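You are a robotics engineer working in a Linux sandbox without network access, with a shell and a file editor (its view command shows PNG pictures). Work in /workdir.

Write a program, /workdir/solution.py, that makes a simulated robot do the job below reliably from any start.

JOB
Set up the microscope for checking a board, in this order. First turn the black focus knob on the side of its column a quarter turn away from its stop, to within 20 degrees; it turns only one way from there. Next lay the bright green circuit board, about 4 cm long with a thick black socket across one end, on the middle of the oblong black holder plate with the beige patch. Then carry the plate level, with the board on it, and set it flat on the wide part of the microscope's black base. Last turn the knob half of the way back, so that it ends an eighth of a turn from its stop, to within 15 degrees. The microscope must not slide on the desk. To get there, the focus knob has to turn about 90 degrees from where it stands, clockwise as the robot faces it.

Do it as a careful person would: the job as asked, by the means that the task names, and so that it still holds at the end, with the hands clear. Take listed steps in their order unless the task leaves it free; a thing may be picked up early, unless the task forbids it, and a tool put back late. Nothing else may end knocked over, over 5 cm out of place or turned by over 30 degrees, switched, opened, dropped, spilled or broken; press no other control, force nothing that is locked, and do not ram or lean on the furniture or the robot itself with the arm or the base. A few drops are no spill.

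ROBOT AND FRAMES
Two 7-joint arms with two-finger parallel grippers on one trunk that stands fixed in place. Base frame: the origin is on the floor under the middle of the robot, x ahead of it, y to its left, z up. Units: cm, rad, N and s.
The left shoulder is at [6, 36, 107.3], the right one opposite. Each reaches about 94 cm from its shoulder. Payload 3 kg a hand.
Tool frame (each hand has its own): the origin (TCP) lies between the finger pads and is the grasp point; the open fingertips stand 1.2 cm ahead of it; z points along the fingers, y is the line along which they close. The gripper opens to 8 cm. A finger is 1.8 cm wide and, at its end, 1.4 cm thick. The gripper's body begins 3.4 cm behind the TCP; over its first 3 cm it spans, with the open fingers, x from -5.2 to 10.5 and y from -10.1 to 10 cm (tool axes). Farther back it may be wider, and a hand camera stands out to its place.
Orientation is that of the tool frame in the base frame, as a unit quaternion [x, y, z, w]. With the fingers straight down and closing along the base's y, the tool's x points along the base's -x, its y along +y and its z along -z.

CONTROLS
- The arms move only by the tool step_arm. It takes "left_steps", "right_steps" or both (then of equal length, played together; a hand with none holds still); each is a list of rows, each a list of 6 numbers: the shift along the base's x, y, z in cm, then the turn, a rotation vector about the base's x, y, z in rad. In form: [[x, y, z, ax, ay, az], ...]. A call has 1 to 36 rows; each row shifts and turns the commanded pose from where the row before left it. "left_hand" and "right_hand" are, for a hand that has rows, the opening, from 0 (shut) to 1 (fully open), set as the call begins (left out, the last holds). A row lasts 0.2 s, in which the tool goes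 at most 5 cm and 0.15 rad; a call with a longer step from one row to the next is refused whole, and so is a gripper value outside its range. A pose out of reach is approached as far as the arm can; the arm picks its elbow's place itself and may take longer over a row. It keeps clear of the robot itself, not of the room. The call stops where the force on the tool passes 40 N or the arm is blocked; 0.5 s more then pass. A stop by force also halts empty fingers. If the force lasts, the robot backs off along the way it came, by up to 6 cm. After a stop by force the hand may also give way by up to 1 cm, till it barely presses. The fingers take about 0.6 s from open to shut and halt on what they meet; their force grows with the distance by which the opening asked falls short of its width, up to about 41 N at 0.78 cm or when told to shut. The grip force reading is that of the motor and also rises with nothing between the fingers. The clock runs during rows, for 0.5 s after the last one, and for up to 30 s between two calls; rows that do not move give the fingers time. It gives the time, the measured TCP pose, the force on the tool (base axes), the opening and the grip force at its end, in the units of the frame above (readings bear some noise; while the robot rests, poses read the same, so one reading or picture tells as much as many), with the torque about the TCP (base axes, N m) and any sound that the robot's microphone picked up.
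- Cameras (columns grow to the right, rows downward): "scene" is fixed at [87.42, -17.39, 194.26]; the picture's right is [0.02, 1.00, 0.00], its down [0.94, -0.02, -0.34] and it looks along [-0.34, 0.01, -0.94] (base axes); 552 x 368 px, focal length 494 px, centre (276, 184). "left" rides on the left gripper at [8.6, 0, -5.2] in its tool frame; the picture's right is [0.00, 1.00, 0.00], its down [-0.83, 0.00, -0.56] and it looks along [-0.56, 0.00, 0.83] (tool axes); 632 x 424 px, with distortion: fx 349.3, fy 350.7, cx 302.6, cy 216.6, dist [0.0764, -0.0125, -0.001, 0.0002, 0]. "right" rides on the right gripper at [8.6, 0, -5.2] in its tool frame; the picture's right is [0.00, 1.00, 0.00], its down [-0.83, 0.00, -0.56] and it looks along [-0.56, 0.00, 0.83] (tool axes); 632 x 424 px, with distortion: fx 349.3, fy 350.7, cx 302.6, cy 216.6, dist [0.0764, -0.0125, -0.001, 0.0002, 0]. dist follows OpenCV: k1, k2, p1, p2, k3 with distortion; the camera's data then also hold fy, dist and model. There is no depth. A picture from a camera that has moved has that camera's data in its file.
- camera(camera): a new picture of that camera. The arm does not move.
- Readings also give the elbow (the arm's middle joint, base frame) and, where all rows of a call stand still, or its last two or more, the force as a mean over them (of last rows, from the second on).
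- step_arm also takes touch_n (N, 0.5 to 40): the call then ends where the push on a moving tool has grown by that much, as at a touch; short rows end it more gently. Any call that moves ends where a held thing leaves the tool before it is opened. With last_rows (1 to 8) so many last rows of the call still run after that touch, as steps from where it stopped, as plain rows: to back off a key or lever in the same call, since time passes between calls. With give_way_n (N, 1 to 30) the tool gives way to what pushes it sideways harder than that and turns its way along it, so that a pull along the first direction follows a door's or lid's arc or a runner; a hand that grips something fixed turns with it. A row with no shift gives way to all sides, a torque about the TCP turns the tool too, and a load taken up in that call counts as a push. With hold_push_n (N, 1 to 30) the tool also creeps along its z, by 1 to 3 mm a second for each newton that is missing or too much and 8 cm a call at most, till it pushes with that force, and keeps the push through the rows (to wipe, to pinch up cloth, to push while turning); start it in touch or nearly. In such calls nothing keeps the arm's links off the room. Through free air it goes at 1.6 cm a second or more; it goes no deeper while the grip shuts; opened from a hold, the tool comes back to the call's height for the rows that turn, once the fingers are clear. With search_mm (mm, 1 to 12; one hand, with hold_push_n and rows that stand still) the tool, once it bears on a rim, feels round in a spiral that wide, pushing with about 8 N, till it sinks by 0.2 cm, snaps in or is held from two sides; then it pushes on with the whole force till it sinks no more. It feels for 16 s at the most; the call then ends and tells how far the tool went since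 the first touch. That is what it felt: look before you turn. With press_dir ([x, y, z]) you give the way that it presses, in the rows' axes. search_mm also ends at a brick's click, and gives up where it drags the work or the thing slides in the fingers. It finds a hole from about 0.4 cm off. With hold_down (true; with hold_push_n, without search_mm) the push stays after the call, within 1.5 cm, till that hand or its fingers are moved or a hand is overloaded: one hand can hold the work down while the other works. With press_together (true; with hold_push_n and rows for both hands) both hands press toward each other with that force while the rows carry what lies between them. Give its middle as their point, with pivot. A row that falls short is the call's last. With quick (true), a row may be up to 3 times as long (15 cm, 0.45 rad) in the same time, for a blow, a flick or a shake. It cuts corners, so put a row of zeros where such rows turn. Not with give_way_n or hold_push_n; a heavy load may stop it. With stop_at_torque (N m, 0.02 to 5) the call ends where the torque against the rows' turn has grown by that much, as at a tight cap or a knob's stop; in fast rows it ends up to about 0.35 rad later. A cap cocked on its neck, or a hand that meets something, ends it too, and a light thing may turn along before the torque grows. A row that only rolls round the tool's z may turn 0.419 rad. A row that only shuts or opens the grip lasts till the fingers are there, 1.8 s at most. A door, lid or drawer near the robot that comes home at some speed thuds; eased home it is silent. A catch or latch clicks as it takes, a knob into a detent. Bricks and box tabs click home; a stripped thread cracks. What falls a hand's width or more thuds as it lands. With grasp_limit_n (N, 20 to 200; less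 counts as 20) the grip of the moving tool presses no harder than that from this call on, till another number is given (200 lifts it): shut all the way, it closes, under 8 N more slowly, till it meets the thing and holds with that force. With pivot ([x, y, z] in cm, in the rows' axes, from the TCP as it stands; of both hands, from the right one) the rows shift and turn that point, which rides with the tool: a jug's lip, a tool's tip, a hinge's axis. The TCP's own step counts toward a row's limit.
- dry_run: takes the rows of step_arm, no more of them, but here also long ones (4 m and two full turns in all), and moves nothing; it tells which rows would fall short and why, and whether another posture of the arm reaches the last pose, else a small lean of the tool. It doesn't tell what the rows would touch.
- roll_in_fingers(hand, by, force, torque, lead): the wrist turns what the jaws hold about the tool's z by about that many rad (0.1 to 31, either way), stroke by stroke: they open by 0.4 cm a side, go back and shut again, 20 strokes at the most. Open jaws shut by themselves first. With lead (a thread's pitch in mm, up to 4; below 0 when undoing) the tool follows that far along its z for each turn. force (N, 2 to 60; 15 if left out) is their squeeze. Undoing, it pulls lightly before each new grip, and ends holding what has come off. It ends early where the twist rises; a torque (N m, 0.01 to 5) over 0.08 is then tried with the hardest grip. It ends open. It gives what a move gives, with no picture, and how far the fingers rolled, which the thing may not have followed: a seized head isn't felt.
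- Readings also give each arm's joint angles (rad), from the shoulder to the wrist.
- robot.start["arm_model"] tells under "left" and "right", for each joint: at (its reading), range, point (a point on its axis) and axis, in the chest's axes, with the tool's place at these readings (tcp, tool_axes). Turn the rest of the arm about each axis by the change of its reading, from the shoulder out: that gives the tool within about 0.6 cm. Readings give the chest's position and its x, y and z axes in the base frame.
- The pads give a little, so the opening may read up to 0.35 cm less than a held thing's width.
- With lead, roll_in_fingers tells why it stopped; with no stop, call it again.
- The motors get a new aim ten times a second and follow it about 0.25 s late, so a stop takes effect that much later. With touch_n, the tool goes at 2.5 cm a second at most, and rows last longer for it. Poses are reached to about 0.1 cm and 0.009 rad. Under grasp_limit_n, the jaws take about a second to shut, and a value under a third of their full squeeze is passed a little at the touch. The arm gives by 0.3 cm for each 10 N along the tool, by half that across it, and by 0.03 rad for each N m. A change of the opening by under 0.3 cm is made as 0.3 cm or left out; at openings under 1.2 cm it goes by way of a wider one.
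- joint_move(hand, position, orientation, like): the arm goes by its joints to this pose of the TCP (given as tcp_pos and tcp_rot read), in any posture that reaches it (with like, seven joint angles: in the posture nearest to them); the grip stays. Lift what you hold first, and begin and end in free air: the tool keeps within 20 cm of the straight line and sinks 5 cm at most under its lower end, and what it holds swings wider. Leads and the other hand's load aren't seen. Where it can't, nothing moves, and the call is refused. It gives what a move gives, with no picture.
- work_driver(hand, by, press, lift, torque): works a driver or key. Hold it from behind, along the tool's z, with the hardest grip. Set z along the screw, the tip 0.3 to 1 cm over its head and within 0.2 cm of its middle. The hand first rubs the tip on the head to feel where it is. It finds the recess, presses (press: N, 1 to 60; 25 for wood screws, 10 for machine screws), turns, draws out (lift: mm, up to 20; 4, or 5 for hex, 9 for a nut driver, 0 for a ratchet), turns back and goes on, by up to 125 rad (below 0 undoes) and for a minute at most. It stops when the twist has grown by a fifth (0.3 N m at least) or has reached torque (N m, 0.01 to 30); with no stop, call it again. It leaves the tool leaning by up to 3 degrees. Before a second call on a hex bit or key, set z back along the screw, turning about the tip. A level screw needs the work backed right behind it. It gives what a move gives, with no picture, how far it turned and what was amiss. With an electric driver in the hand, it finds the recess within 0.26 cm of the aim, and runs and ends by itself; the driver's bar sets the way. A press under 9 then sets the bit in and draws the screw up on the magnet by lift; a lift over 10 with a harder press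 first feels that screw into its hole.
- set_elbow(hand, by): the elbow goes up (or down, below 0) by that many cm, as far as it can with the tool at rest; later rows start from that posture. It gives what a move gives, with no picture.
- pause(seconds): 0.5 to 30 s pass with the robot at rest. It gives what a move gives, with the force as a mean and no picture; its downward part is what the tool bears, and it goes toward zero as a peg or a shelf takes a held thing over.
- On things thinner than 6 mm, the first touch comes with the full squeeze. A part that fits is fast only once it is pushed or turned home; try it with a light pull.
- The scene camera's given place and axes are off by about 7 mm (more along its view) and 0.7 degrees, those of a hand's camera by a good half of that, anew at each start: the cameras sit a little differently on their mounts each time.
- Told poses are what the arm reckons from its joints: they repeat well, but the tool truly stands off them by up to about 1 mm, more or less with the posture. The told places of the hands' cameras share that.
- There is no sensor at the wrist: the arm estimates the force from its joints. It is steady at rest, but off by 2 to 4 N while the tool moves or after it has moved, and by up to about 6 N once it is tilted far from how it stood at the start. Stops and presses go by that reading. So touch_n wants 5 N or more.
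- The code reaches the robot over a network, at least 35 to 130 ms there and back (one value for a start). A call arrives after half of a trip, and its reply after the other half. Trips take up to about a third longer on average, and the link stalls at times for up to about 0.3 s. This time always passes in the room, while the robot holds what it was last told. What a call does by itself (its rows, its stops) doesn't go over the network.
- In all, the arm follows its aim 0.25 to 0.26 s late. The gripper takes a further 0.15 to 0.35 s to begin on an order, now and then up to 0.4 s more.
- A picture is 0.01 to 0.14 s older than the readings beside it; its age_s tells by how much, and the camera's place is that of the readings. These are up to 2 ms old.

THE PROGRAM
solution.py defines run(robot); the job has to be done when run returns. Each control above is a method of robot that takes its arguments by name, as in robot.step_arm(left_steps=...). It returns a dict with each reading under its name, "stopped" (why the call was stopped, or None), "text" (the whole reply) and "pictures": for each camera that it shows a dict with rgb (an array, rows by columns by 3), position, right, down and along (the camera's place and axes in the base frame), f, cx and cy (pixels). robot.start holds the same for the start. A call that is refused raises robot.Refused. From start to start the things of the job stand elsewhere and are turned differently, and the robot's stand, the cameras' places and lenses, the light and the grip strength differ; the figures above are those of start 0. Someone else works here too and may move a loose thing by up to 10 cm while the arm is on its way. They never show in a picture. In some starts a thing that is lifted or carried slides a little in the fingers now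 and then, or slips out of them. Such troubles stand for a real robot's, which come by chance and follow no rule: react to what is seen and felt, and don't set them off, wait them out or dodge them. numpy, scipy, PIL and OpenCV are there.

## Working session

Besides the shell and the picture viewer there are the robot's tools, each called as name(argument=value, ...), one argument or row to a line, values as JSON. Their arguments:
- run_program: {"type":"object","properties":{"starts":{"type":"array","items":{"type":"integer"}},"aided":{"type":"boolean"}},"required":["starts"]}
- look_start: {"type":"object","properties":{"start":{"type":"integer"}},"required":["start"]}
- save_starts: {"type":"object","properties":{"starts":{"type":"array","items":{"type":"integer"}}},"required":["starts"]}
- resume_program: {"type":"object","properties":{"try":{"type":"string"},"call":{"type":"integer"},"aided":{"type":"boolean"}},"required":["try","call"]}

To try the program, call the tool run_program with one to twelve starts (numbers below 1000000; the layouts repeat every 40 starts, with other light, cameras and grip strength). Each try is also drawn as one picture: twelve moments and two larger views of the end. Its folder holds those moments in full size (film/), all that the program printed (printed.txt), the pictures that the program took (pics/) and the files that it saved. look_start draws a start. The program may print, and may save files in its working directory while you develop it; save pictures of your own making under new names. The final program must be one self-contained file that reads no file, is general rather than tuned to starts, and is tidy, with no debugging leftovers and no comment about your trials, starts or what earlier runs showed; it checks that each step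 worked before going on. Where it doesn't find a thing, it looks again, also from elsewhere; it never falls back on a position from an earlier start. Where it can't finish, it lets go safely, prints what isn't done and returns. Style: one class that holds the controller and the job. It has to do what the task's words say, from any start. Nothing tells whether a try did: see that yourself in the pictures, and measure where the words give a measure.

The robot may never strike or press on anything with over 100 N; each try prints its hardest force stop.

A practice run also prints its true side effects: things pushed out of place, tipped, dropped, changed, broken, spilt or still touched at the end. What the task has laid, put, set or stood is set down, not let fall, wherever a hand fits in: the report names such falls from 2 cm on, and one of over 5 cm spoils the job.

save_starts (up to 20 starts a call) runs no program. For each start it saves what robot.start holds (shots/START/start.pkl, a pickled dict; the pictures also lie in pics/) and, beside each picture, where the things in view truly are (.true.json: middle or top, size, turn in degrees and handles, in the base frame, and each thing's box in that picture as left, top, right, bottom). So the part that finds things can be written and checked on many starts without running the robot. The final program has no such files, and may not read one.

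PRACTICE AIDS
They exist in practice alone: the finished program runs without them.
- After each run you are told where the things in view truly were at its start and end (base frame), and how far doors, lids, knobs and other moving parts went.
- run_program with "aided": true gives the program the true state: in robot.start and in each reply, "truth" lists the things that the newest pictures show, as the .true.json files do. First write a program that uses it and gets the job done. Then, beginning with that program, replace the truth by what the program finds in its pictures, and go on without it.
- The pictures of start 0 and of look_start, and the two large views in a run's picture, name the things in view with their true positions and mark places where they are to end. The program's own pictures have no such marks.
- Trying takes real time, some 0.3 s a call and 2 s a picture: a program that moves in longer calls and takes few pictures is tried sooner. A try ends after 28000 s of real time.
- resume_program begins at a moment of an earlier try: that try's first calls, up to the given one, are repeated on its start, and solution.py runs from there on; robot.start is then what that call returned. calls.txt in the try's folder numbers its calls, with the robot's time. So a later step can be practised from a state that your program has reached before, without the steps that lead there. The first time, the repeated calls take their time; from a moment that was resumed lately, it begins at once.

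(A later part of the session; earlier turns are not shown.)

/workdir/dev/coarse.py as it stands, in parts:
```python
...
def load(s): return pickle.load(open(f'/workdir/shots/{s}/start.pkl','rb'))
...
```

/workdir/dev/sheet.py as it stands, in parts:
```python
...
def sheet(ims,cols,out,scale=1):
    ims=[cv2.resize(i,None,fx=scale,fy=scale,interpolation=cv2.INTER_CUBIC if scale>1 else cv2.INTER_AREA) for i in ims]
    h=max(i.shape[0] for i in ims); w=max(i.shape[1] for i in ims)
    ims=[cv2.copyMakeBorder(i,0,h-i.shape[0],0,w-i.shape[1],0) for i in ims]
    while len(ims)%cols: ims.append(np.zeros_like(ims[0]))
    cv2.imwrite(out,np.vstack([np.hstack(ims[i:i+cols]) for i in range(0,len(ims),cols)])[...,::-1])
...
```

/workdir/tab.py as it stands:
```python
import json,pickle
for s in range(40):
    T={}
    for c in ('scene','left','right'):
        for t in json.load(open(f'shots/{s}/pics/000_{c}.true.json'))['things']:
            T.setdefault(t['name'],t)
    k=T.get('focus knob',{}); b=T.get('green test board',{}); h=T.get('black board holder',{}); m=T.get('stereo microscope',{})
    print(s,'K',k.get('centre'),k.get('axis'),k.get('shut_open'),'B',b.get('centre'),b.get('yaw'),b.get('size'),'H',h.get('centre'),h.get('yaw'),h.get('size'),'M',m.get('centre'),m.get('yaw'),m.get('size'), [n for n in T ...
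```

```bash
cd /workdir && cat solution.py && cat dev/ex.py && cat dev/coarse.py | head -60 && python tab.py
```

```text
import sys; sys.path.insert(0,'/workdir/dev')
from ex import *
def frame(z,y): z=unit(z);y=unit(y); return np.stack([np.cross(y,z),y,z],-1)
def run(robot):
    e=Ex(robot); h='left'; out=open('out.txt','w')
    def show(tag,r):
        e.snap(h); e.snap(h,'scene'); T={t['name']:t for p in e.pics[-2:] for t in p['truth']}; f=lambda n:[T.get(n,{}).get(k) for k in('centre','yaw','tilt')]
        print(tag,r['stopped'],r[h+'_tcp_pos'],'F',r[h+'_contact_force'],'w',r[h+'_grip_width'],r[h+'_grasp_force'],'B',f('green test board'),'P',f('black board holder'),file=out)
    Z=np.array([0,0,1.]); S=lambda rows,**k:e.call('step_arm',left_steps=rows,**k)
    e.go('right',[40,-50,130],DOWN)
    try:
        ax=np.array([0,1.,0]); K=np.array([60.9,-26.58+4.6,96.0])
        R=Rot.from_rotvec(-ax*np.pi/4).as_matrix()@np.array([[0,0,1],[-1,0,0],[0,-1,0.]]).T
        r=e.call('joint_move',hand=h,position=list(K+ax*12),orientation=list(Rot.from_matrix(R).as_quat()),like=[0.332, 0.641, 0.162, 1.826, 1.887, 1.216, -0.182]); print(r[h+'_joint angles'],file=out)
        e.go(h,K,R,step=1); S([[0]*6]*5,left_hand=0); S([[0,0,3/60,0,np.radians(3),0]]*30,give_way_n=5); S([[0]*6]*5,left_hand=1); S([[0,3,0,0,0,0]]*5)
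        B=np.array([57.3,24,76])+Rz(156)@[1.8,0.2,0]; R=Rz(-24)@DOWN
        r=e.call('joint_move',hand=h,position=list(B+Z*15),orientation=list(Rot.from_matrix(R).as_quat()),like=[.2,.5,0,1.9,0,1,0]); print(r[h+'_joint angles'],file=out)
        e.go(h,B+Z*2.5,R,step=2,left_hand=0.65); show('over',e.call('pause',seconds=.5))
        show('touch',S([[0,0,-.1,0,0,0]]*20,touch_n=6)); p,_=e.pose(h)
        show('up',e.go(h,[p[0],p[1],77.2+.25],R)); show('grip',S([[0]*6]*6,left_hand=0,grasp_limit_n=20))
        show('lift',S([[0,0,.5,0,0,0]]*4))
        Pc=np.array([55.2,11.25,76]); R=Rz(-60)@DOWN; t=Pc+Rz(120)@[1.8,0.2,0]
        e.go(h,t+Z*3.5,R,step=1.5); show('set',S([[0,0,-.1,0,0,0]]*20,touch_n=5)); show('open',S([[0]*6]*5,left_hand=.6)); show('up',S([[0,0,2,0,0,0]]*5))
        T=np.radians(25); u=Rz(120)@[1,0,0]; z=-u*np.sin(T)-Z*np.cos(T); x=u*np.cos(T)-Z*np.sin(T); R=frame(z,np.cross(z,x)); G=Pc+u*5.8
        e.go(h,G+Z*8,R,left_hand=1); show('pre',e.call('pause',seconds=.5)); e.go(h,G+Z*2.8,R)
        show('touch',S([[0,0,-.1,0,0,0]]*20,touch_n=6)); p,_=e.pose(h)
        show('up',e.go(h,[G[0],G[1],76+1.55],R)); show('grip',S([[0]*6]*6,left_hand=0,grasp_limit_n=200))
        show('lift',S([[0,0,.4,0,0,0]]*7))
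        R2=Rz(-30)@R; G2=np.array([60.9-11.3,-26.56+6.8,76+1.55+2.8])
        show('carry',e.go(h,G2+[0,16,0],R2,step=1.5,turn=.06)); show('in',e.go(h,G2,R2,step=1))
        show('set',S([[0,0,-.1,0,0,0]]*20,touch_n=6)); show('open',S([[0]*6]*6,left_hand=1)); show('out',S([[0,.5,.4,0,0,0]]*3+[[0,2,.3,0,0,0]]*6))
    finally:
        e.save(); out.close()
import sys,pickle,numpy as np
from kin import *
CAM_P=np.array([8.6,0,-5.2]); CAM_R=np.array([[0,1,0],[-0.8274,0,-0.5617],[-0.5617,0,0.8274]]).T
class Ex:
    def __init__(s,robot):
        s.r=robot; s.st=robot.start; s.log=[]; s.arm={h:Arm(robot.start,h) for h in('left','right')}; s.pics=[]
    def pose(s,h): return np.array(s.st[h+'_tcp_pos']),Rot.from_quat(s.st[h+'_tcp_rot']).as_matrix()
    def call(s,name,**k):
        r=getattr(s.r,name)(**k)
        if 'left_tcp_pos' in r: s.st=r
        s.log.append((name,k,{a:b for a,b in r.items() if a!='pictures'})); return r
    def rows(s,h,p,R,step=4.5,turn=0.14):
        p0,R0=s.pose(h); d=np.array(p)-p0; w=Rot.from_matrix(R@R0.T).as_rotvec()
        n=max(1,int(np.ceil(max(np.linalg.norm(d)/step,np.linalg.norm(w)/turn))))
        return [list(map(float,np.r_[d,w]/n))]*n
    def go(s,h,p,R,step=4.5,turn=0.14,**k):
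        rows=s.rows(h,p,R,step,turn)
        for i in range(0,len(rows),36):
            r=s.call('step_arm',**{h+'_steps':rows[i:i+36]},**k)
            if r['stopped']: print('STOP',r['stopped']); break
        print('go',h,np.round(p,1),'err',np.round(s.pose(h)[0]-p,2),np.round(Rot.from_matrix(R@s.pose(h)[1].T).magnitude(),3),'q',s.st[h+'_joint angles'],'F',s.st[h+'_contact_force'])
        return r
    def lookpose(s,c,t,down=(0,0,1)):
        a=unit(np.array(t,float)-c); d=np.array(down,float); d=unit(d-a*(a@d)); Rc=np.stack([np.cross(d,a),d,a],1)
        R=Rot.from_matrix(Rc@CAM_R.T).as_matrix(); return np.array(c)-R@CAM_P,R
    def snap(s,h,cam=None):
        r=s.call('camera',camera=cam or h); p=dict(r['pictures'][cam or h]); p['tcp']=s.pose(h); p['hand']=h;p['cam']=cam or h; p['truth']=r.get('truth'); p['width']=s.st[h+'_grip_width']; s.pics.append(p); return r
    def save(s): pickle.dump(dict(log=s.log,pics=s.pics,start=s.r.start),open('data.pkl','wb'))
DOWN=np.array([[-1,0,0],[0,1,0],[0,0,-1.]]).T
def Rz(a): return Rot.from_euler('z',a,degrees=True).as_matrix()
from mfit import *
import json
def truth(s):
    T={}
    for c in ('scene','left','right'):
        for t in json.load(open(f'/workdir/shots/{s}/pics/000_{c}.true.json'))['things']: T.setdefault(t['name'],t)
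    return T
def load(s): return pickle.load(open(f'/workdir/shots/{s}/start.pkl','rb'))
def deskcol(rgb):
    f=rgb.astype(np.float32); r,g,b=f[...,0],f[...,1],f[...,2]
    m=(r>90)&(r-b>0.33*r)&(g<0.78*r)&(g>0.42*r)&(g>b)
    return np.median(f[m],0),m
if __name__=='__main__':
    C=[];ims=[]
    for s in range(40):
        d=load(s)
        for c,p in d['pictures'].items():
            col,m=deskcol(p['rgb']); C.append(np.r_[col,col[1:]/col[0],m.mean()])
    C=np.array(C); print(np.percentile(C,[0,5,50,95,100],axis=0))
    for s in (0,2,4,5,7,9,11,13,26,34,22,33):
        d=load(s); x,y=np.meshgrid(np.arange(130,-10,-.4),np.arange(110,-100,-.6),indexing='ij'); X=np.stack([x,y,0*x+76],-1); acc=0;n=0
        for c,p in d['pictures'].items():
            uv=proj(p,X).astype(np.float32); Rc,t=camRt(p); m=deskcol(p['rgb'])[1].astype(np.float32)
            acc=acc+cv2.remap(m,uv[...,0],uv[...,1],0)*((X-t)@Rc[:,2]>5)
        im=np.repeat((acc*80).astype(np.uint8)[...,None],3,2); T=truth(s)
        for P,col in ([6,36],(255,0,0)),([6,-36],(255,0,0)),(T['focus knob']['centre'],(0,255,255)),(T['green test board']['centre'],(0,255,0)),(T['black board holder']['centre'],(255,255,0)): cv2.circle(im,(int((110-P[1])/.6),int((130-P[0])/.4)),4,col,-1)
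        cv2.putText(im,str(s),(5,25),0,.8,(255,255,0),2); ims.append(cv2.resize(im,(350,233)))
    sheet(ims,4,'/workdir/pics/v.png')
0 K [68.6, -49.6, 96.0] [1.0, -0.05, 0.0] [0.0, 300.0] B [76.5, 21.2, 76.3] 62.0 [4.3, 3.8, 0.7] H [56.2, -6.5, 76.5] 77.0 [15.0, 7.2, 1.0] M [64.8, -42.9, 92.6] 87.0 [19.0, 28.5, 33.3] []
1 K [80.9, -17.4, 96.0] [0.0, 1.0, 0.0] [0.0, 300.0] B [68.8, 26.4, 76.3] -159.0 [4.3, 3.8, 0.7] H [66.4, 14.9, 76.5] 149.0 [15.0, 7.2, 1.0] M [74.4, -21.6, 92.6] 180.0 [19.0, 28.5, 33.3] []
2 K [91.6, -15.9, 96.0] [-0.6, 0.8, 0.0] [0.0, 300.0] B [44.6, 14.6, 76.3] 109.0 [4.3, 3.8, 0.7] H [77.4, -1.3, 76.5] -146.0 [15.0, 7.2, 1.0] M [88.9, -23.1, 92.6] -143.0 [19.0, 28.5, 33.3] []
3 K [73.6, -16.1, 96.0] [0.22, 0.98, 0.0] [0.0, 300.0] B [60.5, 23.8, 76.3] 177.0 [4.3, 3.8, 0.7] H [71.7, 15.3, 76.5] 130.0 [15.0, 7.2, 1.0] M [66.4, -18.7, 92.6] 167.0 [19.0, 28.5, 33.3] []
4 K [57.1, 42.3, 96.0] [-0.64, 0.76, 0.0] [0.0, 300.0] B [16.6, 64.5, 76.3] 74.0 [4.3, 3.8, 0.7] H [30.5, 57.6, 76.5] 161.0 [15.0, 7.2, 1.0] M [54.7, 35.0, 92.6] -140.0 [19.0, 28.5, 33.3] []
5 K [59.7, -24.6, 96.0] [0.01, -1.0, 0.0] [0.0, 300.0] B [59.7, 46.3, 76.3] -48.0 [4.3, 3.8, 0.7] H [69.1, 12.1, 76.5] -52.0 [15.0, 7.2, 1.0] M [66.1, -20.4, 92.6] 1.0 [19.0, 28.5, 33.3] []
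6 K [55.9, -17.4, 96.0] [0.0, 1.0, 0.0] [0.0, 300.0] B [35.4, 23.3, 76.3] -156.0 [4.3, 3.8, 0.7] H [42.8, 0.8, 76.5] 179.0 [15.0, 7.2, 1.0] M [49.4, -21.6, 92.6] 180.0 [19.0, 28.5, 33.3] []
7 K [54.1, 31.8, 96.0] [0.92, -0.4, 0.0] [0.0, 300.0] B [26.5, 73.5, 76.3] -57.0 [4.3, 3.8, 0.7] H [37.8, 61.5, 76.5] 78.0 [15.0, 7.2, 1.0] M [52.9, 39.4, 92.6] 67.0 [19.0, 28.5, 33.3] []
8 K [58.5, 34.4, 96.0] [0.82, -0.57, 0.0] [0.0, 300.0] B [37.5, 75.7, 76.3] 2.0 [4.3, 3.8, 0.7] H [38.0, 59.2, 76.5] 70.0 [15.0, 7.2, 1.0] M [58.8, 42.0, 92.6] 55.0 [19.0, 28.5, 33.3] []
9 K [65.0, -24.1, 96.0] [-0.25, -0.97, 0.0] [0.0, 300.0] B [73.3, 40.0, 76.3] 67.0 [4.3, 3.8, 0.7] H [68.6, 17.1, 76.5] 101.0 [15.0, 7.2, 1.0] M [72.3, -21.7, 92.6] -15.0 [19.0, 28.5, 33.3] []
10 K [80.9, -12.4, 96.0] [0.0, 1.0, 0.0] [0.0, 300.0] B [79.9, 14.7, 76.3] -122.0 [4.3, 3.8, 0.7] H [67.3, 11.7, 76.5] 131.0 [15.0, 7.2, 1.0] M [74.4, -16.5, 92.6] -180.0 [19.0, 28.5, 33.3] []
11 K [42.6, -23.4, 96.0] [0.02, -1.0, 0.0] [0.0, 300.0] B [44.1, 20.4, 76.3] -115.0 [4.3, 3.8, 0.7] H [46.8, 29.0, 76.5] 175.0 [15.0, 7.2, 1.0] M [49.0, -19.1, 92.6] 1.0 [19.0, 28.5, 33.3] []
12 K [76.2, -11.6, 96.0] [0.07, 1.0, 0.0] [0.0, 300.0] B [72.4, 22.5, 76.3] 39.0 [4.3, 3.8, 0.7] H [79.1, 10.2, 76.5] 84.0 [15.0, 7.2, 1.0] M [69.4, -15.2, 92.6] 176.0 [19.0, 28.5, 33.3] []
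13 K [94.3, -8.1, 96.0] [-0.71, 0.71, 0.0] [0.0, 300.0] B [47.3, 9.5, 76.3] 70.0 [4.3, 3.8, 0.7] H [62.3, 16.6, 76.5] -58.0 [15.0, 7.2, 1.0] M [92.6, -15.6, 92.6] -135.0 [19.0, 28.5, 33.3] ['alcohol pump dish']
14 K [80.9, -12.4, 96.0] [0.0, 1.0, 0.0] [0.0, 300.0] B [76.3, 33.1, 76.3] 117.0 [4.3, 3.8, 0.7] H [74.8, 12.2, 76.5] 44.0 [15.0, 7.2, 1.0] M [74.4, -16.6, 92.6] 180.0 [19.0, 28.5, 33.3] []
15 K [73.0, -15.1, 96.0] [-0.32, 0.95, 0.0] [0.0, 300.0] B [77.1, 34.5, 76.3] -74.0 [4.3, 3.8, 0.7] H [66.0, 8.0, 76.5] -101.0 [15.0, 7.2, 1.0] M [68.1, -21.1, 92.6] -161.0 [19.0, 28.5, 33.3] []
16 K [80.9, -12.4, 96.0] [0.0, 1.0, 0.0] [0.0, 300.0] B [71.2, 42.5, 76.3] 46.0 [4.3, 3.8, 0.7] H [65.9, 23.3, 76.5] -99.0 [15.0, 7.2, 1.0] M [74.4, -16.6, 92.6] 180.0 [19.0, 28.5, 33.3] []
17 K [82.3, -3.5, 96.0] [-0.14, 0.99, 0.0] [0.0, 300.0] B [77.3, 14.6, 76.3] 19.0 [4.3, 3.8, 0.7] H [69.0, 17.8, 76.5] 89.0 [15.0, 7.2, 1.0] M [76.4, -8.5, 92.6] -172.0 [19.0, 28.5, 33.3] []
18 K [80.9, -17.4, 96.0] [0.0, 1.0, 0.0] [0.0, 300.0] B [71.5, 21.5, 76.3] 92.0 [4.3, 3.8, 0.7] H [64.8, 4.2, 76.5] -147.0 [15.0, 7.2, 1.0] M [74.4, -21.5, 92.6] -180.0 [19.0, 28.5, 33.3] []
19 K [90.5, 4.6, 96.0] [-0.8, 0.6, 0.0] [0.0, 300.0] B [62.7, 25.5, 76.3] 82.0 [4.3, 3.8, 0.7] H [69.8, 20.0, 76.5] -128.0 [15.0, 7.2, 1.0] M [89.9, -3.1, 92.6] -127.0 [19.0, 28.5, 33.3] []
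20 K [60.4, 41.8, 96.0] [-0.62, 0.79, 0.0] [0.0, 300.0] B [31.2, 55.5, 76.3] -28.0 [4.3, 3.8, 0.7] H [43.6, 56.4, 76.5] 43.0 [15.0, 7.2, 1.0] M [57.9, 34.5, 92.6] -142.0 [19.0, 28.5, 33.3] []
21 K [70.9, -22.4, 96.0] [0.0, 1.0, 0.0] [0.0, 300.0] B [50.9, 22.2, 76.3] 136.0 [4.3, 3.8, 0.7] H [57.5, 6.4, 76.5] 36.0 [15.0, 7.2, 1.0] M [64.4, -26.5, 92.6] -180.0 [19.0, 28.5, 33.3] []
22 K [73.1, -18.8, 96.5] [-0.95, 0.33, 0.0] [0.0, 300.0] B [65.3, 24.3, 76.3] 174.0 [4.3, 3.8, 0.7] H [69.7, 10.2, 76.5] -33.0 [15.0, 7.2, 1.0] M [74.9, -26.2, 92.9] -109.0 [19.0, 28.5, 33.3] []
23 K [94.3, -8.1, 96.0] [-0.71, 0.71, 0.0] [0.0, 300.0] B [52.0, 12.9, 76.3] 154.0 [4.3, 3.8, 0.7] H [58.5, 1.8, 76.5] -24.0 [15.0, 7.2, 1.0] M [92.6, -15.6, 92.6] -135.0 [19.0, 28.5, 33.3] []
24 K [74.0, -19.9, 96.0] [0.1, 0.99, 0.0] [0.0, 300.0] B [72.5, 41.0, 76.3] 73.0 [4.3, 3.8, 0.7] H [65.8, 0.8, 76.5] 150.0 [15.0, 7.2, 1.0] M [67.1, -23.3, 92.6] 174.0 [19.0, 28.5, 33.3] []
25 K [70.0, -17.2, 96.0] [0.31, 0.95, 0.0] [0.0, 300.0] B [62.6, 42.2, 76.3] -103.0 [4.3, 3.8, 0.7] H [56.1, 16.7, 76.5] -95.0 [15.0, 7.2, 1.0] M [62.5, -19.1, 92.6] 162.0 [19.0, 28.5, 33.3] []
26 K [47.1, -30.4, 96.0] [-0.2, -0.98, 0.0] [0.0, 300.0] B [49.7, 41.3, 76.3] -176.0 [4.3, 3.8, 0.7] H [50.8, 9.2, 76.5] 148.0 [15.0, 7.2, 1.0] M [54.3, -27.7, 92.6] -12.0 [19.0, 28.5, 33.3] ['alcohol pump dish']
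27 K [68.8, -10.5, 96.0] [-0.16, 0.99, 0.0] [0.0, 300.0] B [55.8, 26.0, 76.3] -146.0 [4.3, 3.8, 0.7] H [58.2, 13.4, 76.5] -166.0 [15.0, 7.2, 1.0] M [63.0, -15.6, 92.6] -171.0 [19.0, 28.5, 33.3] []
28 K [60.9, -22.4, 96.0] [0.0, 1.0, 0.0] [0.0, 300.0] B [57.3, 24.0, 76.3] 156.0 [4.3, 3.8, 0.7] H [55.3, 11.4, 76.5] -60.0 [15.0, 7.2, 1.0] M [54.4, -26.6, 92.6] 180.0 [19.0, 28.5, 33.3] []
29 K [94.3, -15.2, 96.0] [-0.71, 0.71, 0.0] [0.0, 300.0] B [51.3, 19.9, 76.3] -166.0 [4.3, 3.8, 0.7] H [64.2, 2.7, 76.5] 28.0 [15.0, 7.2, 1.0] M [92.6, -22.7, 92.6] -135.0 [19.0, 28.5, 33.3] ['alcohol pump dish']
30 K [80.9, -12.4, 96.0] [0.0, 1.0, 0.0] [0.0, 300.0] B [63.4, 16.5, 76.3] 156.0 [4.3, 3.8, 0.7] H [73.5, 6.7, 76.5] 6.0 [15.0, 7.2, 1.0] M [74.4, -16.5, 92.6] -180.0 [19.0, 28.5, 33.3] []
31 K [69.6, 44.9, 96.0] [-0.71, 0.71, 0.0] [0.0, 300.0] B [33.0, 64.7, 76.3] -108.0 [4.3, 3.8, 0.7] H [41.4, 50.1, 76.5] 49.0 [15.0, 7.2, 1.0] M [67.9, 37.4, 92.6] -135.0 [19.0, 28.5, 33.3] []
32 K [72.7, -19.4, 96.0] [-0.27, 0.96, 0.0] [0.0, 300.0] B [67.8, 31.5, 76.3] -171.0 [4.3, 3.8, 0.7] H [75.3, 7.3, 76.5] -127.0 [15.0, 7.2, 1.0] M [67.6, -25.1, 92.6] -164.0 [19.0, 28.5, 33.3] []
33 K [69.4, -27.5, 96.0] [-0.15, 0.99, 0.0] [0.0, 300.0] B [64.3, 38.2, 76.3] 146.0 [4.3, 3.8, 0.7] H [68.9, 18.3, 76.5] 173.0 [15.0, 7.2, 1.0] M [63.6, -32.6, 92.6] -171.0 [19.0, 28.5, 33.3] []
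34 K [46.1, -21.5, 96.0] [-0.16, 0.99, 0.0] [0.0, 300.0] B [45.8, 35.2, 76.3] 180.0 [4.3, 3.8, 0.7] H [40.6, 10.6, 76.5] -93.0 [15.0, 7.2, 1.0] M [40.4, -26.6, 92.6] -171.0 [19.0, 28.5, 33.3] []
35 K [82.6, -10.8, 96.0] [-0.04, 1.0, 0.0] [0.0, 300.0] B [73.6, 38.4, 76.3] -107.0 [4.3, 3.8, 0.7] H [70.8, 14.4, 76.5] 94.0 [15.0, 7.2, 1.0] M [76.3, -15.2, 92.6] -178.0 [19.0, 28.5, 33.3] []
36 K [83.3, -17.0, 96.0] [0.05, 1.0, 0.0] [0.0, 300.0] B [72.2, 46.1, 76.3] 47.0 [4.3, 3.8, 0.7] H [73.6, 10.4, 76.5] -48.0 [15.0, 7.2, 1.0] M [76.6, -20.8, 92.6] 177.0 [19.0, 28.5, 33.3] []
37 K [77.4, -13.7, 96.0] [0.02, 1.0, 0.0] [0.0, 300.0] B [62.5, 42.5, 76.3] -91.0 [4.3, 3.8, 0.7] H [63.8, 26.2, 76.5] 177.0 [15.0, 7.2, 1.0] M [70.8, -17.7, 92.6] 179.0 [19.0, 28.5, 33.3] []
38 K [65.9, -17.4, 96.0] [0.0, 1.0, 0.0] [0.0, 300.0] B [46.1, 2.5, 76.3] 89.0 [4.3, 3.8, 0.7] H [53.9, 16.8, 76.5] -5.0 [15.0, 7.2, 1.0] M [59.4, -21.5, 92.6] -180.0 [19.0, 28.5, 33.3] []
39 K [75.9, -17.4, 96.0] [0.0, 1.0, 0.0] [0.0, 300.0] B [73.0, 22.4, 76.3] 84.0 [4.3, 3.8, 0.7] H [56.2, 12.2, 76.5] 79.0 [15.0, 7.2, 1.0] M [69.4, -21.5, 92.6] -180.0 [19.0, 28.5, 33.3] []
```

```bash
cd /workdir && cat dev/sheet.py dev/kin.py dev/feas.py && cat runs/008_start28/out.txt && ls runs/008_start28 runs/008_start28/film && python -c "
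import pickle
d=pickle.load(open('shots/0/start.pkl','rb'))
print(d.keys())
for c,p in d['pictures'].items():
    print(c,{k:(v if k!='rgb' else v.shape) for k,v in p.items()})
print(d['arm_model'])
"; cat shots/0/pics/000_scene.true.json | head -c 2500
```

```text
import pickle,sys,cv2,numpy as np
def sheet(ims,cols,out,scale=1):
    ims=[cv2.resize(i,None,fx=scale,fy=scale,interpolation=cv2.INTER_CUBIC if scale>1 else cv2.INTER_AREA) for i in ims]
    h=max(i.shape[0] for i in ims); w=max(i.shape[1] for i in ims)
    ims=[cv2.copyMakeBorder(i,0,h-i.shape[0],0,w-i.shape[1],0) for i in ims]
    while len(ims)%cols: ims.append(np.zeros_like(ims[0]))
    cv2.imwrite(out,np.vstack([np.hstack(ims[i:i+cols]) for i in range(0,len(ims),cols)])[...,::-1])
def gam(im,g=0.6): return (255*(im/255.)**g).astype(np.uint8)
if __name__=='__main__':
    d=pickle.load(open(sys.argv[1]+'/data.pkl','rb')); idx=eval(sys.argv[2])
    ims=[]
    for i in idx:
        im=np.ascontiguousarray(gam(d['pics'][i]['rgb'],0.7)[::-1,::-1]); cv2.putText(im,str(i),(5,25),0,0.9,(255,255,0),2); ims.append(im)
    sheet(ims,int(sys.argv[3]) if len(sys.argv)>3 else 2,'/workdir/pics/v.png',float(sys.argv[4]) if len(sys.argv)>4 else 1)
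import numpy as np
from scipy.spatial.transform import Rotation as Rot
def unit(v):
    v=np.asarray(v,float); return v/np.linalg.norm(v,axis=-1,keepdims=True)
def skew(a): return np.array([[0,-a[2],a[1]],[a[2],0,-a[0]],[-a[1],a[0],0]])
class Arm:
    def __init__(s,start,side):
        m=start['arm_model'][side]; C=np.array(start['chest axes']).T; c=np.array(start['chest position'])
        s.at=np.array(m['at']); s.lo,s.hi=np.array(m['range']).T
        s.pt=np.array(m['point'])@C.T+c; s.ax=unit(np.array(m['axis'])@C.T)
        s.tcp=C@np.array(m['tcp'])+c; s.R=Rot.from_matrix(C@np.array(m['tool_axes']).T).as_matrix()
        s.side=1 if side=='right' else -1; s.K=[skew(a) for a in s.ax]
    def fk(s,q):
        q=np.atleast_2d(q); n=len(q); R=np.tile(np.eye(3),(n,1,1)); t=np.zeros((n,3)); P=[];A=[];Rs=[]
        for j in range(7):
            p=R@s.pt[j]+t; P.append(p); A.append(R@s.ax[j])
            d=(q[:,j]-s.at[j])[:,None,None]; K=s.K[j]
            R=R@(np.eye(3)+np.sin(d)*K+(1-np.cos(d))*(K@K)); t=p-R@s.pt[j]; Rs.append(R)
        return R@s.tcp+t,R@s.R,np.stack(P,1),np.stack(A,1)
    def ik(s,p,R,q,it=60,margin=0.03):
        q=np.array(np.atleast_2d(q),float)
        for _ in range(it):
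            x,Rx,P,A=s.fk(q)
            e=np.concatenate([(p-x)/30,Rot.from_matrix(R@Rx.transpose(0,2,1)).as_rotvec()],1)
            J=np.concatenate([np.cross(A,x[:,None]-P)/30,A],2).transpose(0,2,1)
            lam=1e-4+0.05*np.sum(e*e,1)[:,None,None]
            dq=(J.transpose(0,2,1)@np.linalg.solve(J@J.transpose(0,2,1)+lam*np.eye(6),e[...,None]))[...,0]
            q=np.clip(q+np.clip(dq,-.4,.4),s.lo+margin,s.hi-margin)
        x,Rx,P,A=s.fk(q)
        err=np.linalg.norm(p-x,axis=1)+30*np.linalg.norm(Rot.from_matrix(R@Rx.transpose(0,2,1)).as_rotvec(),axis=1)
        return q,err
from body import *
from coarse import *
def box_d(X,c,h):
    d=np.abs(X-c)-h; return np.linalg.norm(np.maximum(d,0),axis=-1)+np.minimum(d.max(-1),0)
def drum_d(X,x,y,r,z0,z1):
    a=np.hypot(X[...,0]-x,X[...,1]-y)-r; b=np.abs(X[...,2]-(z0+z1)/2)-(z1-z0)/2
    return np.hypot(np.maximum(a,0),np.maximum(b,0))+np.minimum(np.maximum(a,b),0)
def rod_d(X,a,b,r):
    a=np.array(a);v=np.array(b)-a; t=np.clip((X-a)@v/(v@v),0,1); return np.linalg.norm(X-a-t[...,None]*v,axis=-1)-r
def scope_d(X,lift,knob=True):
    Y=X-[0,0,lift]
    D=[drum_d(X,0,0,1.5,0,33.6),box_d(Y,(0,0,20),(2.55,2.55,3)),box_d(Y,(4,.3,19.3),(3,1.5,1.2)),drum_d(Y,9.3,.73,4.2,12.1,14.2),drum_d(Y,9.3,.73,3.8,13,27.1),rod_d(Y,(10.5,3.3,26.3),(15.6,3.9,31.8),1.7),rod_d(Y,(10.5,-1.85,26.3),(15.6,-2.45,31.8),1.7),box_d(X,(6.5,0,0),(9.5,14.2,1.5))]
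    if knob: D.append(box_d(Y,(0,-3.5,20),(2.1,1.4,2.1)))
    return np.min(D,0)
def frame(z,y): z=unit(z);y=unit(y); return np.stack([np.cross(y,z),y,z],-1)
if __name__=='__main__':
  for cam in (1,-1):
    print('camera','outward' if cam>0 else 'inward')
    for s in (-1,1):
      for t in (0,10,15,20,25,30,35):
        o=[]
        for g in (3,4,5,6,7,8,9):
            T=np.radians(t); z=np.array([0,-s*np.sin(T),-np.cos(T)]); x=cam*np.array([0,s*np.cos(T),-np.sin(T)]); R=frame(z,np.cross(z,x))
            hz=0.15+1.2*np.cos(T)+.85*np.sin(T); H=HAND[:,:3]@R.T+[11.5,s*g,hz]
            o.append(min((scope_d(H+[0,0,1.5+u],1.5)-HAND[:,3]).min() for u in (0,1.)))
        print(s,t,np.round(o,1),'desk',(H[:,2]-HAND[:,3]).min().round(1))
[0.309, 0.644, 0.188, 1.822, 1.873, 1.208, -0.187]
[0.222, 0.136, 0.005, 2.36, 0.003, 0.648, -0.197]
over None [55.57, 24.54, 78.49] F [1.1, 0.4, 1.1] w 5.21 0.0 B [[57.3, 24.0, 76.3], 156.0, 0] P [[55.3, 11.4, 76.5], -60.0, 0]
touch stopped in row 17 (left hand): the force on the tool changed by as much as was asked; the commanded pose now lies on the row's line, as far along as the tool got [55.6, 24.54, 77.19] F [0.9, -1.0, 0.7] w 5.21 0.1 B [[57.3, 24.0, 76.3], 156.0, 0] P [[55.3, 11.4, 76.5], -60.0, 0]
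up None [55.58, 24.54, 77.44] F [0.9, 1.2, 0.6] w 5.21 0.1 B [[57.3, 24.0, 76.3], 156.0, 0] P [[55.3, 11.4, 76.5], -60.0, 0]
grip None [55.58, 24.54, 77.44] F [0.9, 1.2, 0.7] w 3.11 16.0 B [[57.3, 23.9, 76.4], 157.0, 0] P [[55.3, 11.4, 76.5], -60.0, 0]
lift None [55.53, 24.54, 79.45] F [-0.2, 0.5, 0.6] w 3.11 16.2 B [[57.2, 23.9, 78.3], 157.0, 0] P [[55.3, 11.4, 76.5], -60.0, 0]
set stopped in row 16 (left hand): the force on the tool changed by as much as was asked; the commanded pose now lies on the row's line, as far along as the tool got [54.11, 12.67, 78.28] F [0.3, -0.5, 0.3] w 3.11 16.9 B [[55.1, 11.2, 77.2], 120.0, 0] P [[55.3, 11.4, 76.5], -60.0, 0]
open None [54.12, 12.67, 78.28] F [0.1, -1.3, -1.0] w 4.79 0.1 B [[55.1, 11.2, 77.1], 120.0, 0] P [[55.3, 11.4, 76.5], -60.0, 0]
up None [54.08, 12.72, 88.27] F [0.6, -0.6, 0.4] w 4.79 0.0 B [[55.1, 11.2, 77.1], 120.0, 0] P [[55.3, 11.4, 76.5], -60.0, 0]
pre None [52.33, 16.28, 83.96] F [1.2, 0.8, -0.3] w 8.01 0.1 B [[55.1, 11.2, 77.1], 120.0, 0] P [[55.3, 11.4, 76.5], -60.0, 0]
touch stopped in row 18 (left hand): the force on the tool changed by as much as was asked; the commanded pose now lies on the row's line, as far along as the tool got [52.39, 16.3, 77.48] F [0.7, 0.5, 0.2] w 8.01 0.1 B [[55.1, 11.2, 77.1], 120.0, 0] P [[55.3, 11.4, 76.5], -60.0, 0]
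up None [52.29, 16.17, 77.44] F [1.9, -0.1, -0.9] w 8.01 0.1 B [[55.1, 11.2, 77.1], 120.0, 0] P [[55.3, 11.4, 76.5], -60.0, 0]
grip None [52.27, 16.22, 77.54] F [1.2, -1.3, 0.5] w 7.17 43.7 B [[55.1, 11.1, 77.2], 120.0, 0] P [[55.2, 11.3, 76.5], -59.0, 0]
lift None [52.27, 16.29, 80.27] F [2.6, 0.0, -3.1] w 7.17 43.5 B [[55.0, 11.2, 79.9], 120.0, 0] P [[55.2, 11.4, 79.3], -59.0, 0]
carry None [49.58, -3.72, 80.46] F [1.9, 0.3, -2.2] w 7.17 43.8 B [[49.5, -9.6, 80.1], 90.0, 0] P [[49.7, -9.4, 79.5], -89.0, 0]
in None [49.59, -19.67, 80.22] F [1.2, -0.1, -2.8] w 7.17 43.7 B [[49.4, -25.5, 79.9], 90.0, 1] P [[49.6, -25.4, 79.3], -90.0, 1]
set stopped in row 16 (left hand): the force on the tool changed by as much as was asked; the commanded pose now lies on the row's line, as far along as the tool got [49.64, -19.77, 79.15] F [1.3, -0.3, -0.7] w 7.17 44.3 B [[49.4, -25.6, 78.8], 90.0, 0] P [[49.7, -25.5, 78.1], -90.0, 0]
open None [49.64, -19.76, 79.14] F [1.1, 0.0, -0.1] w 8.01 0.0 B [[49.4, -25.6, 78.8], 90.0, 0] P [[49.7, -25.5, 78.1], -90.0, 0]
out None [49.57, -6.28, 82.13] F [0.5, -0.4, -1.6] w 8.01 0.0 B [[49.4, -25.6, 78.8], 90.0, 0] P [[49.7, -25.5, 78.1], -90.0, 0]
runs/008_start28:
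calls.txt
data.pkl
film
film.png
out.txt
pics
printed.txt
solution.py

runs/008_start28/film:
00_0s.png
01_11s.png
02_28s.png
03_33s.png
04_37s.png
05_44s.png
06_50s.png
07_56s.png
08_59s.png
09_65s.png
10_75s.png
11_77s.png
dict_keys(['stopped', 'text', 'time', 'left_tcp_pos', 'left_tcp_rot', 'left_contact_force', 'left_moment', 'left_grip_width', 'left_grasp_force', 'left_joint angles', 'left_elbow', 'right_tcp_pos', 'right_tcp_rot', 'right_contact_force', 'right_moment', 'right_grip_width', 'right_grasp_force', 'right_joint angles', 'right_elbow', 'chest position', 'chest axes', 'pictures', 'arm_model'])
scene {'position': array([ 87.42, -17.39, 194.26]), 'right': array([0.0192, 0.9998, 0.    ]), 'down': array([ 0.9396, -0.018 , -0.3417]), 'along': array([-0.3416,  0.0065, -0.9398]), 'f': 494.1, 'cx': 276.0, 'cy': 184.0, 'age_s': 0.102, 'rgb': (368, 552, 3)}
right {'position': array([ 39.88, -35.75, 130.63]), 'right': array([-1.1e-03,  1.0e+00,  4.0e-04]), 'down': array([8.273e-01, 7.000e-04, 5.617e-01]), 'along': array([ 0.5617,  0.001 , -0.8273]), 'f': 349.3, 'cx': 302.6, 'cy': 216.6, 'fy': 350.7, 'dist': array([ 0.0764, -0.0125, -0.001 ,  0.0002,  0.    ]), 'model': 'radial', 'age_s': 0.03, 'rgb': (424, 632, 3)}
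left {'position': array([ 46.32,   8.26, 134.69]), 'right': array([-3.e-04,  1.e+00,  3.e-04]), 'down': array([8.274e-01, 1.000e-04, 5.617e-01]), 'along': array([ 5.617e-01,  5.000e-04, -8.274e-01]), 'f': 349.3, 'cx': 302.6, 'cy': 216.6, 'fy': 350.7, 'dist': array([ 0.0764, -0.0125, -0.001 ,  0.0002,  0.    ]), 'model': 'radial', 'age_s': 0.026, 'rgb': (424, 632, 3)}
{'left': {'at': [0.46635, 0.05498, 0.05323, 1.42122, -0.00297, 1.66522, 0.51889], 'range': [[-2.86234, 2.86234], [-1.72788, 1.72788], [-2.86234, 2.86234], [0.10472, 3.03687], [-2.86234, 2.86234], [-0.57596, 3.12414], [-3.64774, 2.07694]], 'point': [[6.0, 36.0, 0.0], [6.0, 36.0, 0.0], [7.55, 35.22, 31.55], [14.7, 31.13, 31.1], [47.23, 12.57, 42.94], [47.23, 12.57, 42.94], [54.87, 8.21, 32.25]], 'axis': [[0.0, 0.0, -1.0], [0.4496, 0.8932, 0.0], [-0.0491, 0.0247, -0.9985], [0.4964, 0.8681, -0.0029], [-0.8644, 0.4939, -0.0946], [0.4961, 0.8683, 0.0001], [-0.0003, 0.0, 1.0]], 'slides': [False, False, False, False, False, False, False], 'tcp': [54.88, 8.21, 22.25], 'tool_axes': [[-1.0, 0.0002, -0.0003], [0.0002, 1.0, 0.0], [0.0003, 0.0, -1.0]]}, 'right': {'at': [0.07191, -0.41225, -0.05009, 2.02441, -0.02007, 1.52891, 0.02635], 'range': [[-2.86234, 2.86234], [-1.72788, 1.72788], [-2.86234, 2.86234], [0.10472, 3.03687], [-2.86234, 2.86234], [-0.57596, 3.12414], [-3.64774, 2.07694]], 'point': [[6.0, -36.0, 0.0], [6.0, -36.0, 0.0], [-6.63, -36.91, 28.95], [0.93, -36.78, 32.25], [39.63, -35.91, 38.89], [39.63, -35.91, 38.89], [48.43, -35.67, 28.19]], 'axis': [[0.0, 0.0, 1.0], [-0.0719, 0.9974, 0.0], [-0.3997, -0.0288, 0.9162], [-0.026, 0.9995, 0.0201], [0.9988, 0.0268, -0.0417], [-0.0268, 0.9996, 0.0001], [0.0002, 0.0001, -1.0]], 'slides': [False, False, False, False, False, False, False], 'tcp': [48.43, -35.67, 18.19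], 'tool_axes': [[-1.0, -0.0005, -0.0002], [-0.0005, 1.0, 0.0001], [0.0002, 0.0001, -1.0]]}}
{"time_s": 0.0, "things": [{"name": "focus knob", "centre": [68.6, -49.6, 96.0], "handles": [[68.9, -49.6, 96.0]], "moves": "turns", "axis": [1.0, -0.05, 0.0], "pivot": [67.1, -49.5, 96.0], "now": -0.0, "shut_open": [0.0, 300.0], "box": [96, 252, 119, 265]}, {"name": "green test board", "centre": [76.5, 21.2, 76.3], "size": [4.3, 3.8, 0.7], "yaw": 62.0, "tilt": 0, "foot_top_z": [76.0, 76.7], "box": [428, 293, 450, 315]}, {"name": "board holder", "top": [55.8, -6.4, 76.8], "size": [12.0, 5.6], "yaw": 77.0}, {"name": "black board holder", "centre": [56.2, -6.5, 76.5], "size": [15.0, 7.2, 1.0], "yaw": 77.0, "tilt": 0, "foot_top_z": [76.0, 77.0], "box": [282, 202, 347, 242]}, {"name": "stereo microscope", "centre": [64.8, -42.9, 92.6], "size": [19.0, 28.5, 33.3], "yaw": 87.0, "tilt": 0, "foot_top_z": [76.0, 109.3], "box": [79, 202, 207, 323]}, {"name": "microscope light key", "centre": [64.5, -49.4, 109.4], "handles": [[64.5, -49.4, 109.5]], "moves": "slides", "axis": [0.0, 0.0, -1.0], "now": -0.0, "shut_open": [0.0, 0.2], "box": [82, 217, 92, 227]}, {"name": "microscope head", "centre": [64.3, -41.1, 97.2], "moves": "slides", "axis": [0.0, 0.0, 1.0], "now": -0.0, "shut_open": [0.0, 5.0], "box": [92, 197, 189, 265]}]}
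```

View /workdir/start0/pics/000_scene.png

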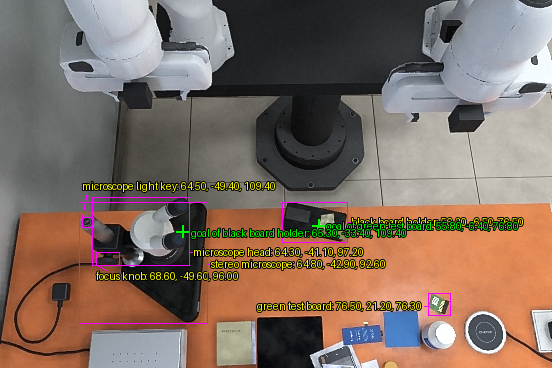

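```bash
cd /workdir && ls runs/002_start1/pics; cat runs/008_start28/calls.txt | tail -5; grep -o '"name": "[^"]*"' shots/*/pics/*.true.json | cut -d: -f2- | sort | uniq -c; cat shots/0/pics/000_left.true.json | head -c 1500
```

```text
000_left.json
000_left.png
000_right.json
000_right.png
000_scene.json
000_scene.png
62 74.5 s camera
63 74.6 s camera
64 76.9 s step_arm
65 77.0 s camera
66 77.1 s camera
      9 "name": "alcohol pump dish"
    120 "name": "black board holder"
    120 "name": "board holder"
    120 "name": "focus knob"
    120 "name": "green test board"
    102 "name": "microscope head"
    108 "name": "microscope light key"
    120 "name": "stereo microscope"
{"time_s": 0.0, "things": [{"name": "focus knob", "centre": [68.6, -49.6, 96.0], "handles": [[68.9, -49.6, 96.0]], "moves": "turns", "axis": [1.0, -0.05, 0.0], "pivot": [67.1, -49.5, 96.0], "now": -0.0, "shut_open": [0.0, 300.0]}, {"name": "green test board", "centre": [76.5, 21.2, 76.3], "size": [4.3, 3.8, 0.7], "yaw": 62.0, "tilt": 0, "foot_top_z": [76.0, 76.7], "box": [359, 162, 386, 188]}, {"name": "board holder", "top": [55.8, -6.4, 76.8], "size": [12.0, 5.6], "yaw": 77.0}, {"name": "black board holder", "centre": [56.2, -6.5, 76.5], "size": [15.0, 7.2, 1.0], "yaw": 77.0, "tilt": 0, "foot_top_z": [76.0, 77.0], "box": [151, 12, 258, 92]}, {"name": "stereo microscope", "centre": [64.8, -42.9, 92.6], "size": [19.0, 28.5, 33.3], "yaw": 87.0, "tilt": 0, "foot_top_z": [76.0, 109.3], "box": [-37, 2, 71, 190]}, {"name": "microscope light key", "centre": [64.5, -49.4, 109.4], "handles": [[64.5, -49.4, 109.5]], "moves": "slides", "axis": [0.0, 0.0, -1.0], "now": -0.0, "shut_open": [0.0, 0.2]}, {"name": "microscope head", "centre": [64.3, -41.1, 97.2], "moves": "slides", "axis": [0.0, 0.0, 1.0], "now":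 -0.0, "shut_open": [0.0, 5.0]}]}
```

View /workdir/runs/008_start28/film.png

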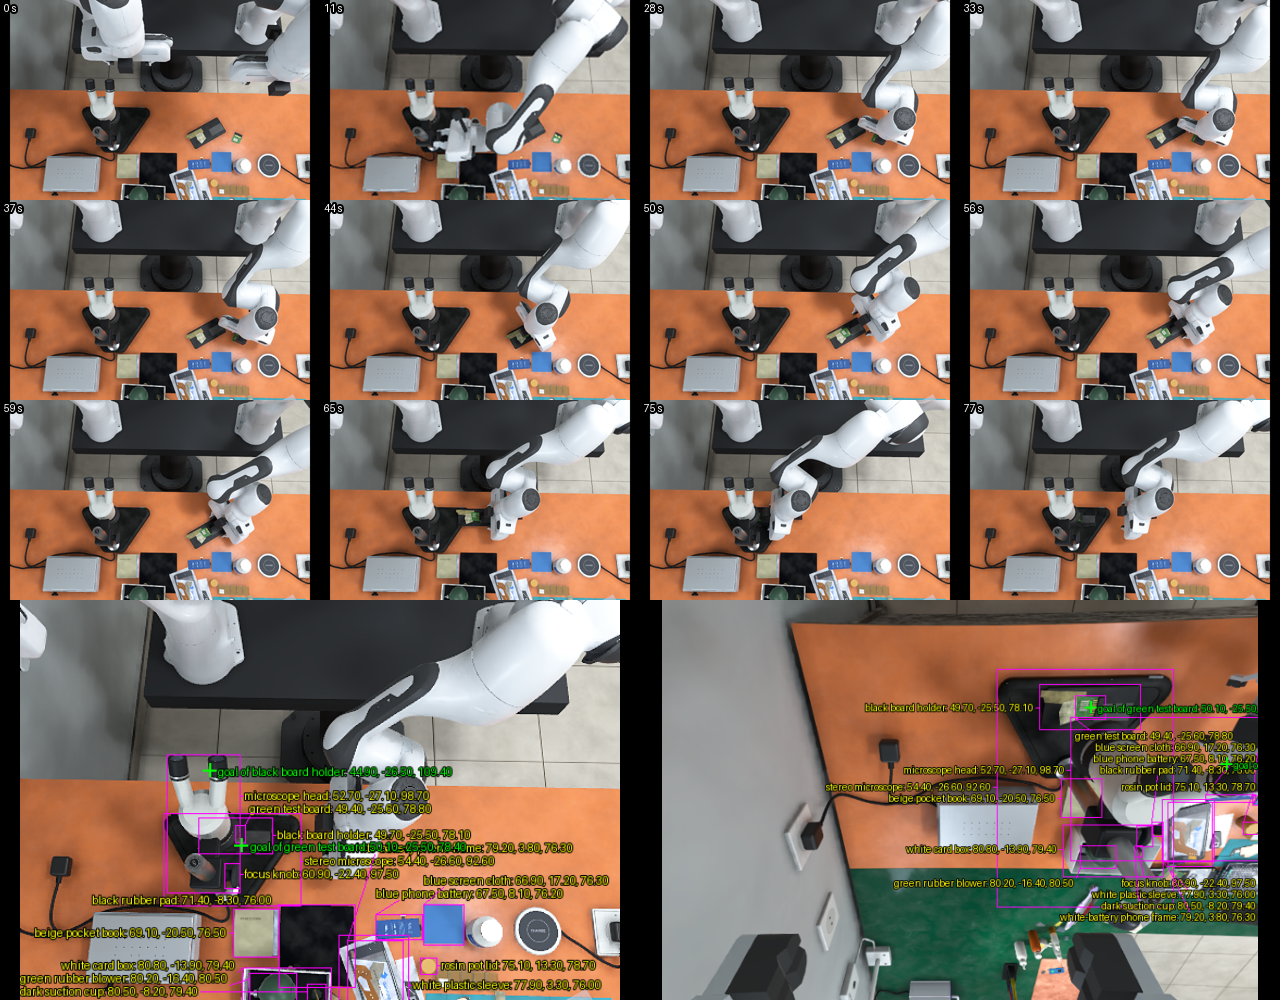

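```bash
cd /workdir/dev && python -c "
from sheet import *
ims=[]
for s in (4,7,20,31,13):
    d=pickle.load(open(f'/workdir/shots/{s}/start.pkl','rb'))
    print(s,d['left_tcp_pos'],d['right_tcp_pos'],d['pictures']['scene']['position'])
    for c in ('scene','left','right'):
        im=d['pictures'][c]['rgb']; im=im if c=='scene' else im[::-1,::-1]
        ims.append(cv2.resize(np.ascontiguousarray(im),(450,300)))
sheet(ims,3,'/workdir/pics/v.png')
"
```

```text
4 [36.45, 48.43, 126.08] [40.59, 5.78, 126.63] [ 25.22  68.15 224.86]
7 [32.88, 42.02, 127.38] [40.5, 6.66, 129.52] [ 65.08  54.4  188.37]
20 [43.66, 47.83, 123.34] [48.51, 0.67, 127.48] [ 70.91  47.36 183.94]
31 [41.8, 54.28, 131.15] [41.12, 0.47, 131.82] [ 58.63  25.41 192.33]
13 [53.35, 27.73, 124.5] [48.45, -19.89, 128.32] [ 95.43  12.73 188.91]
```

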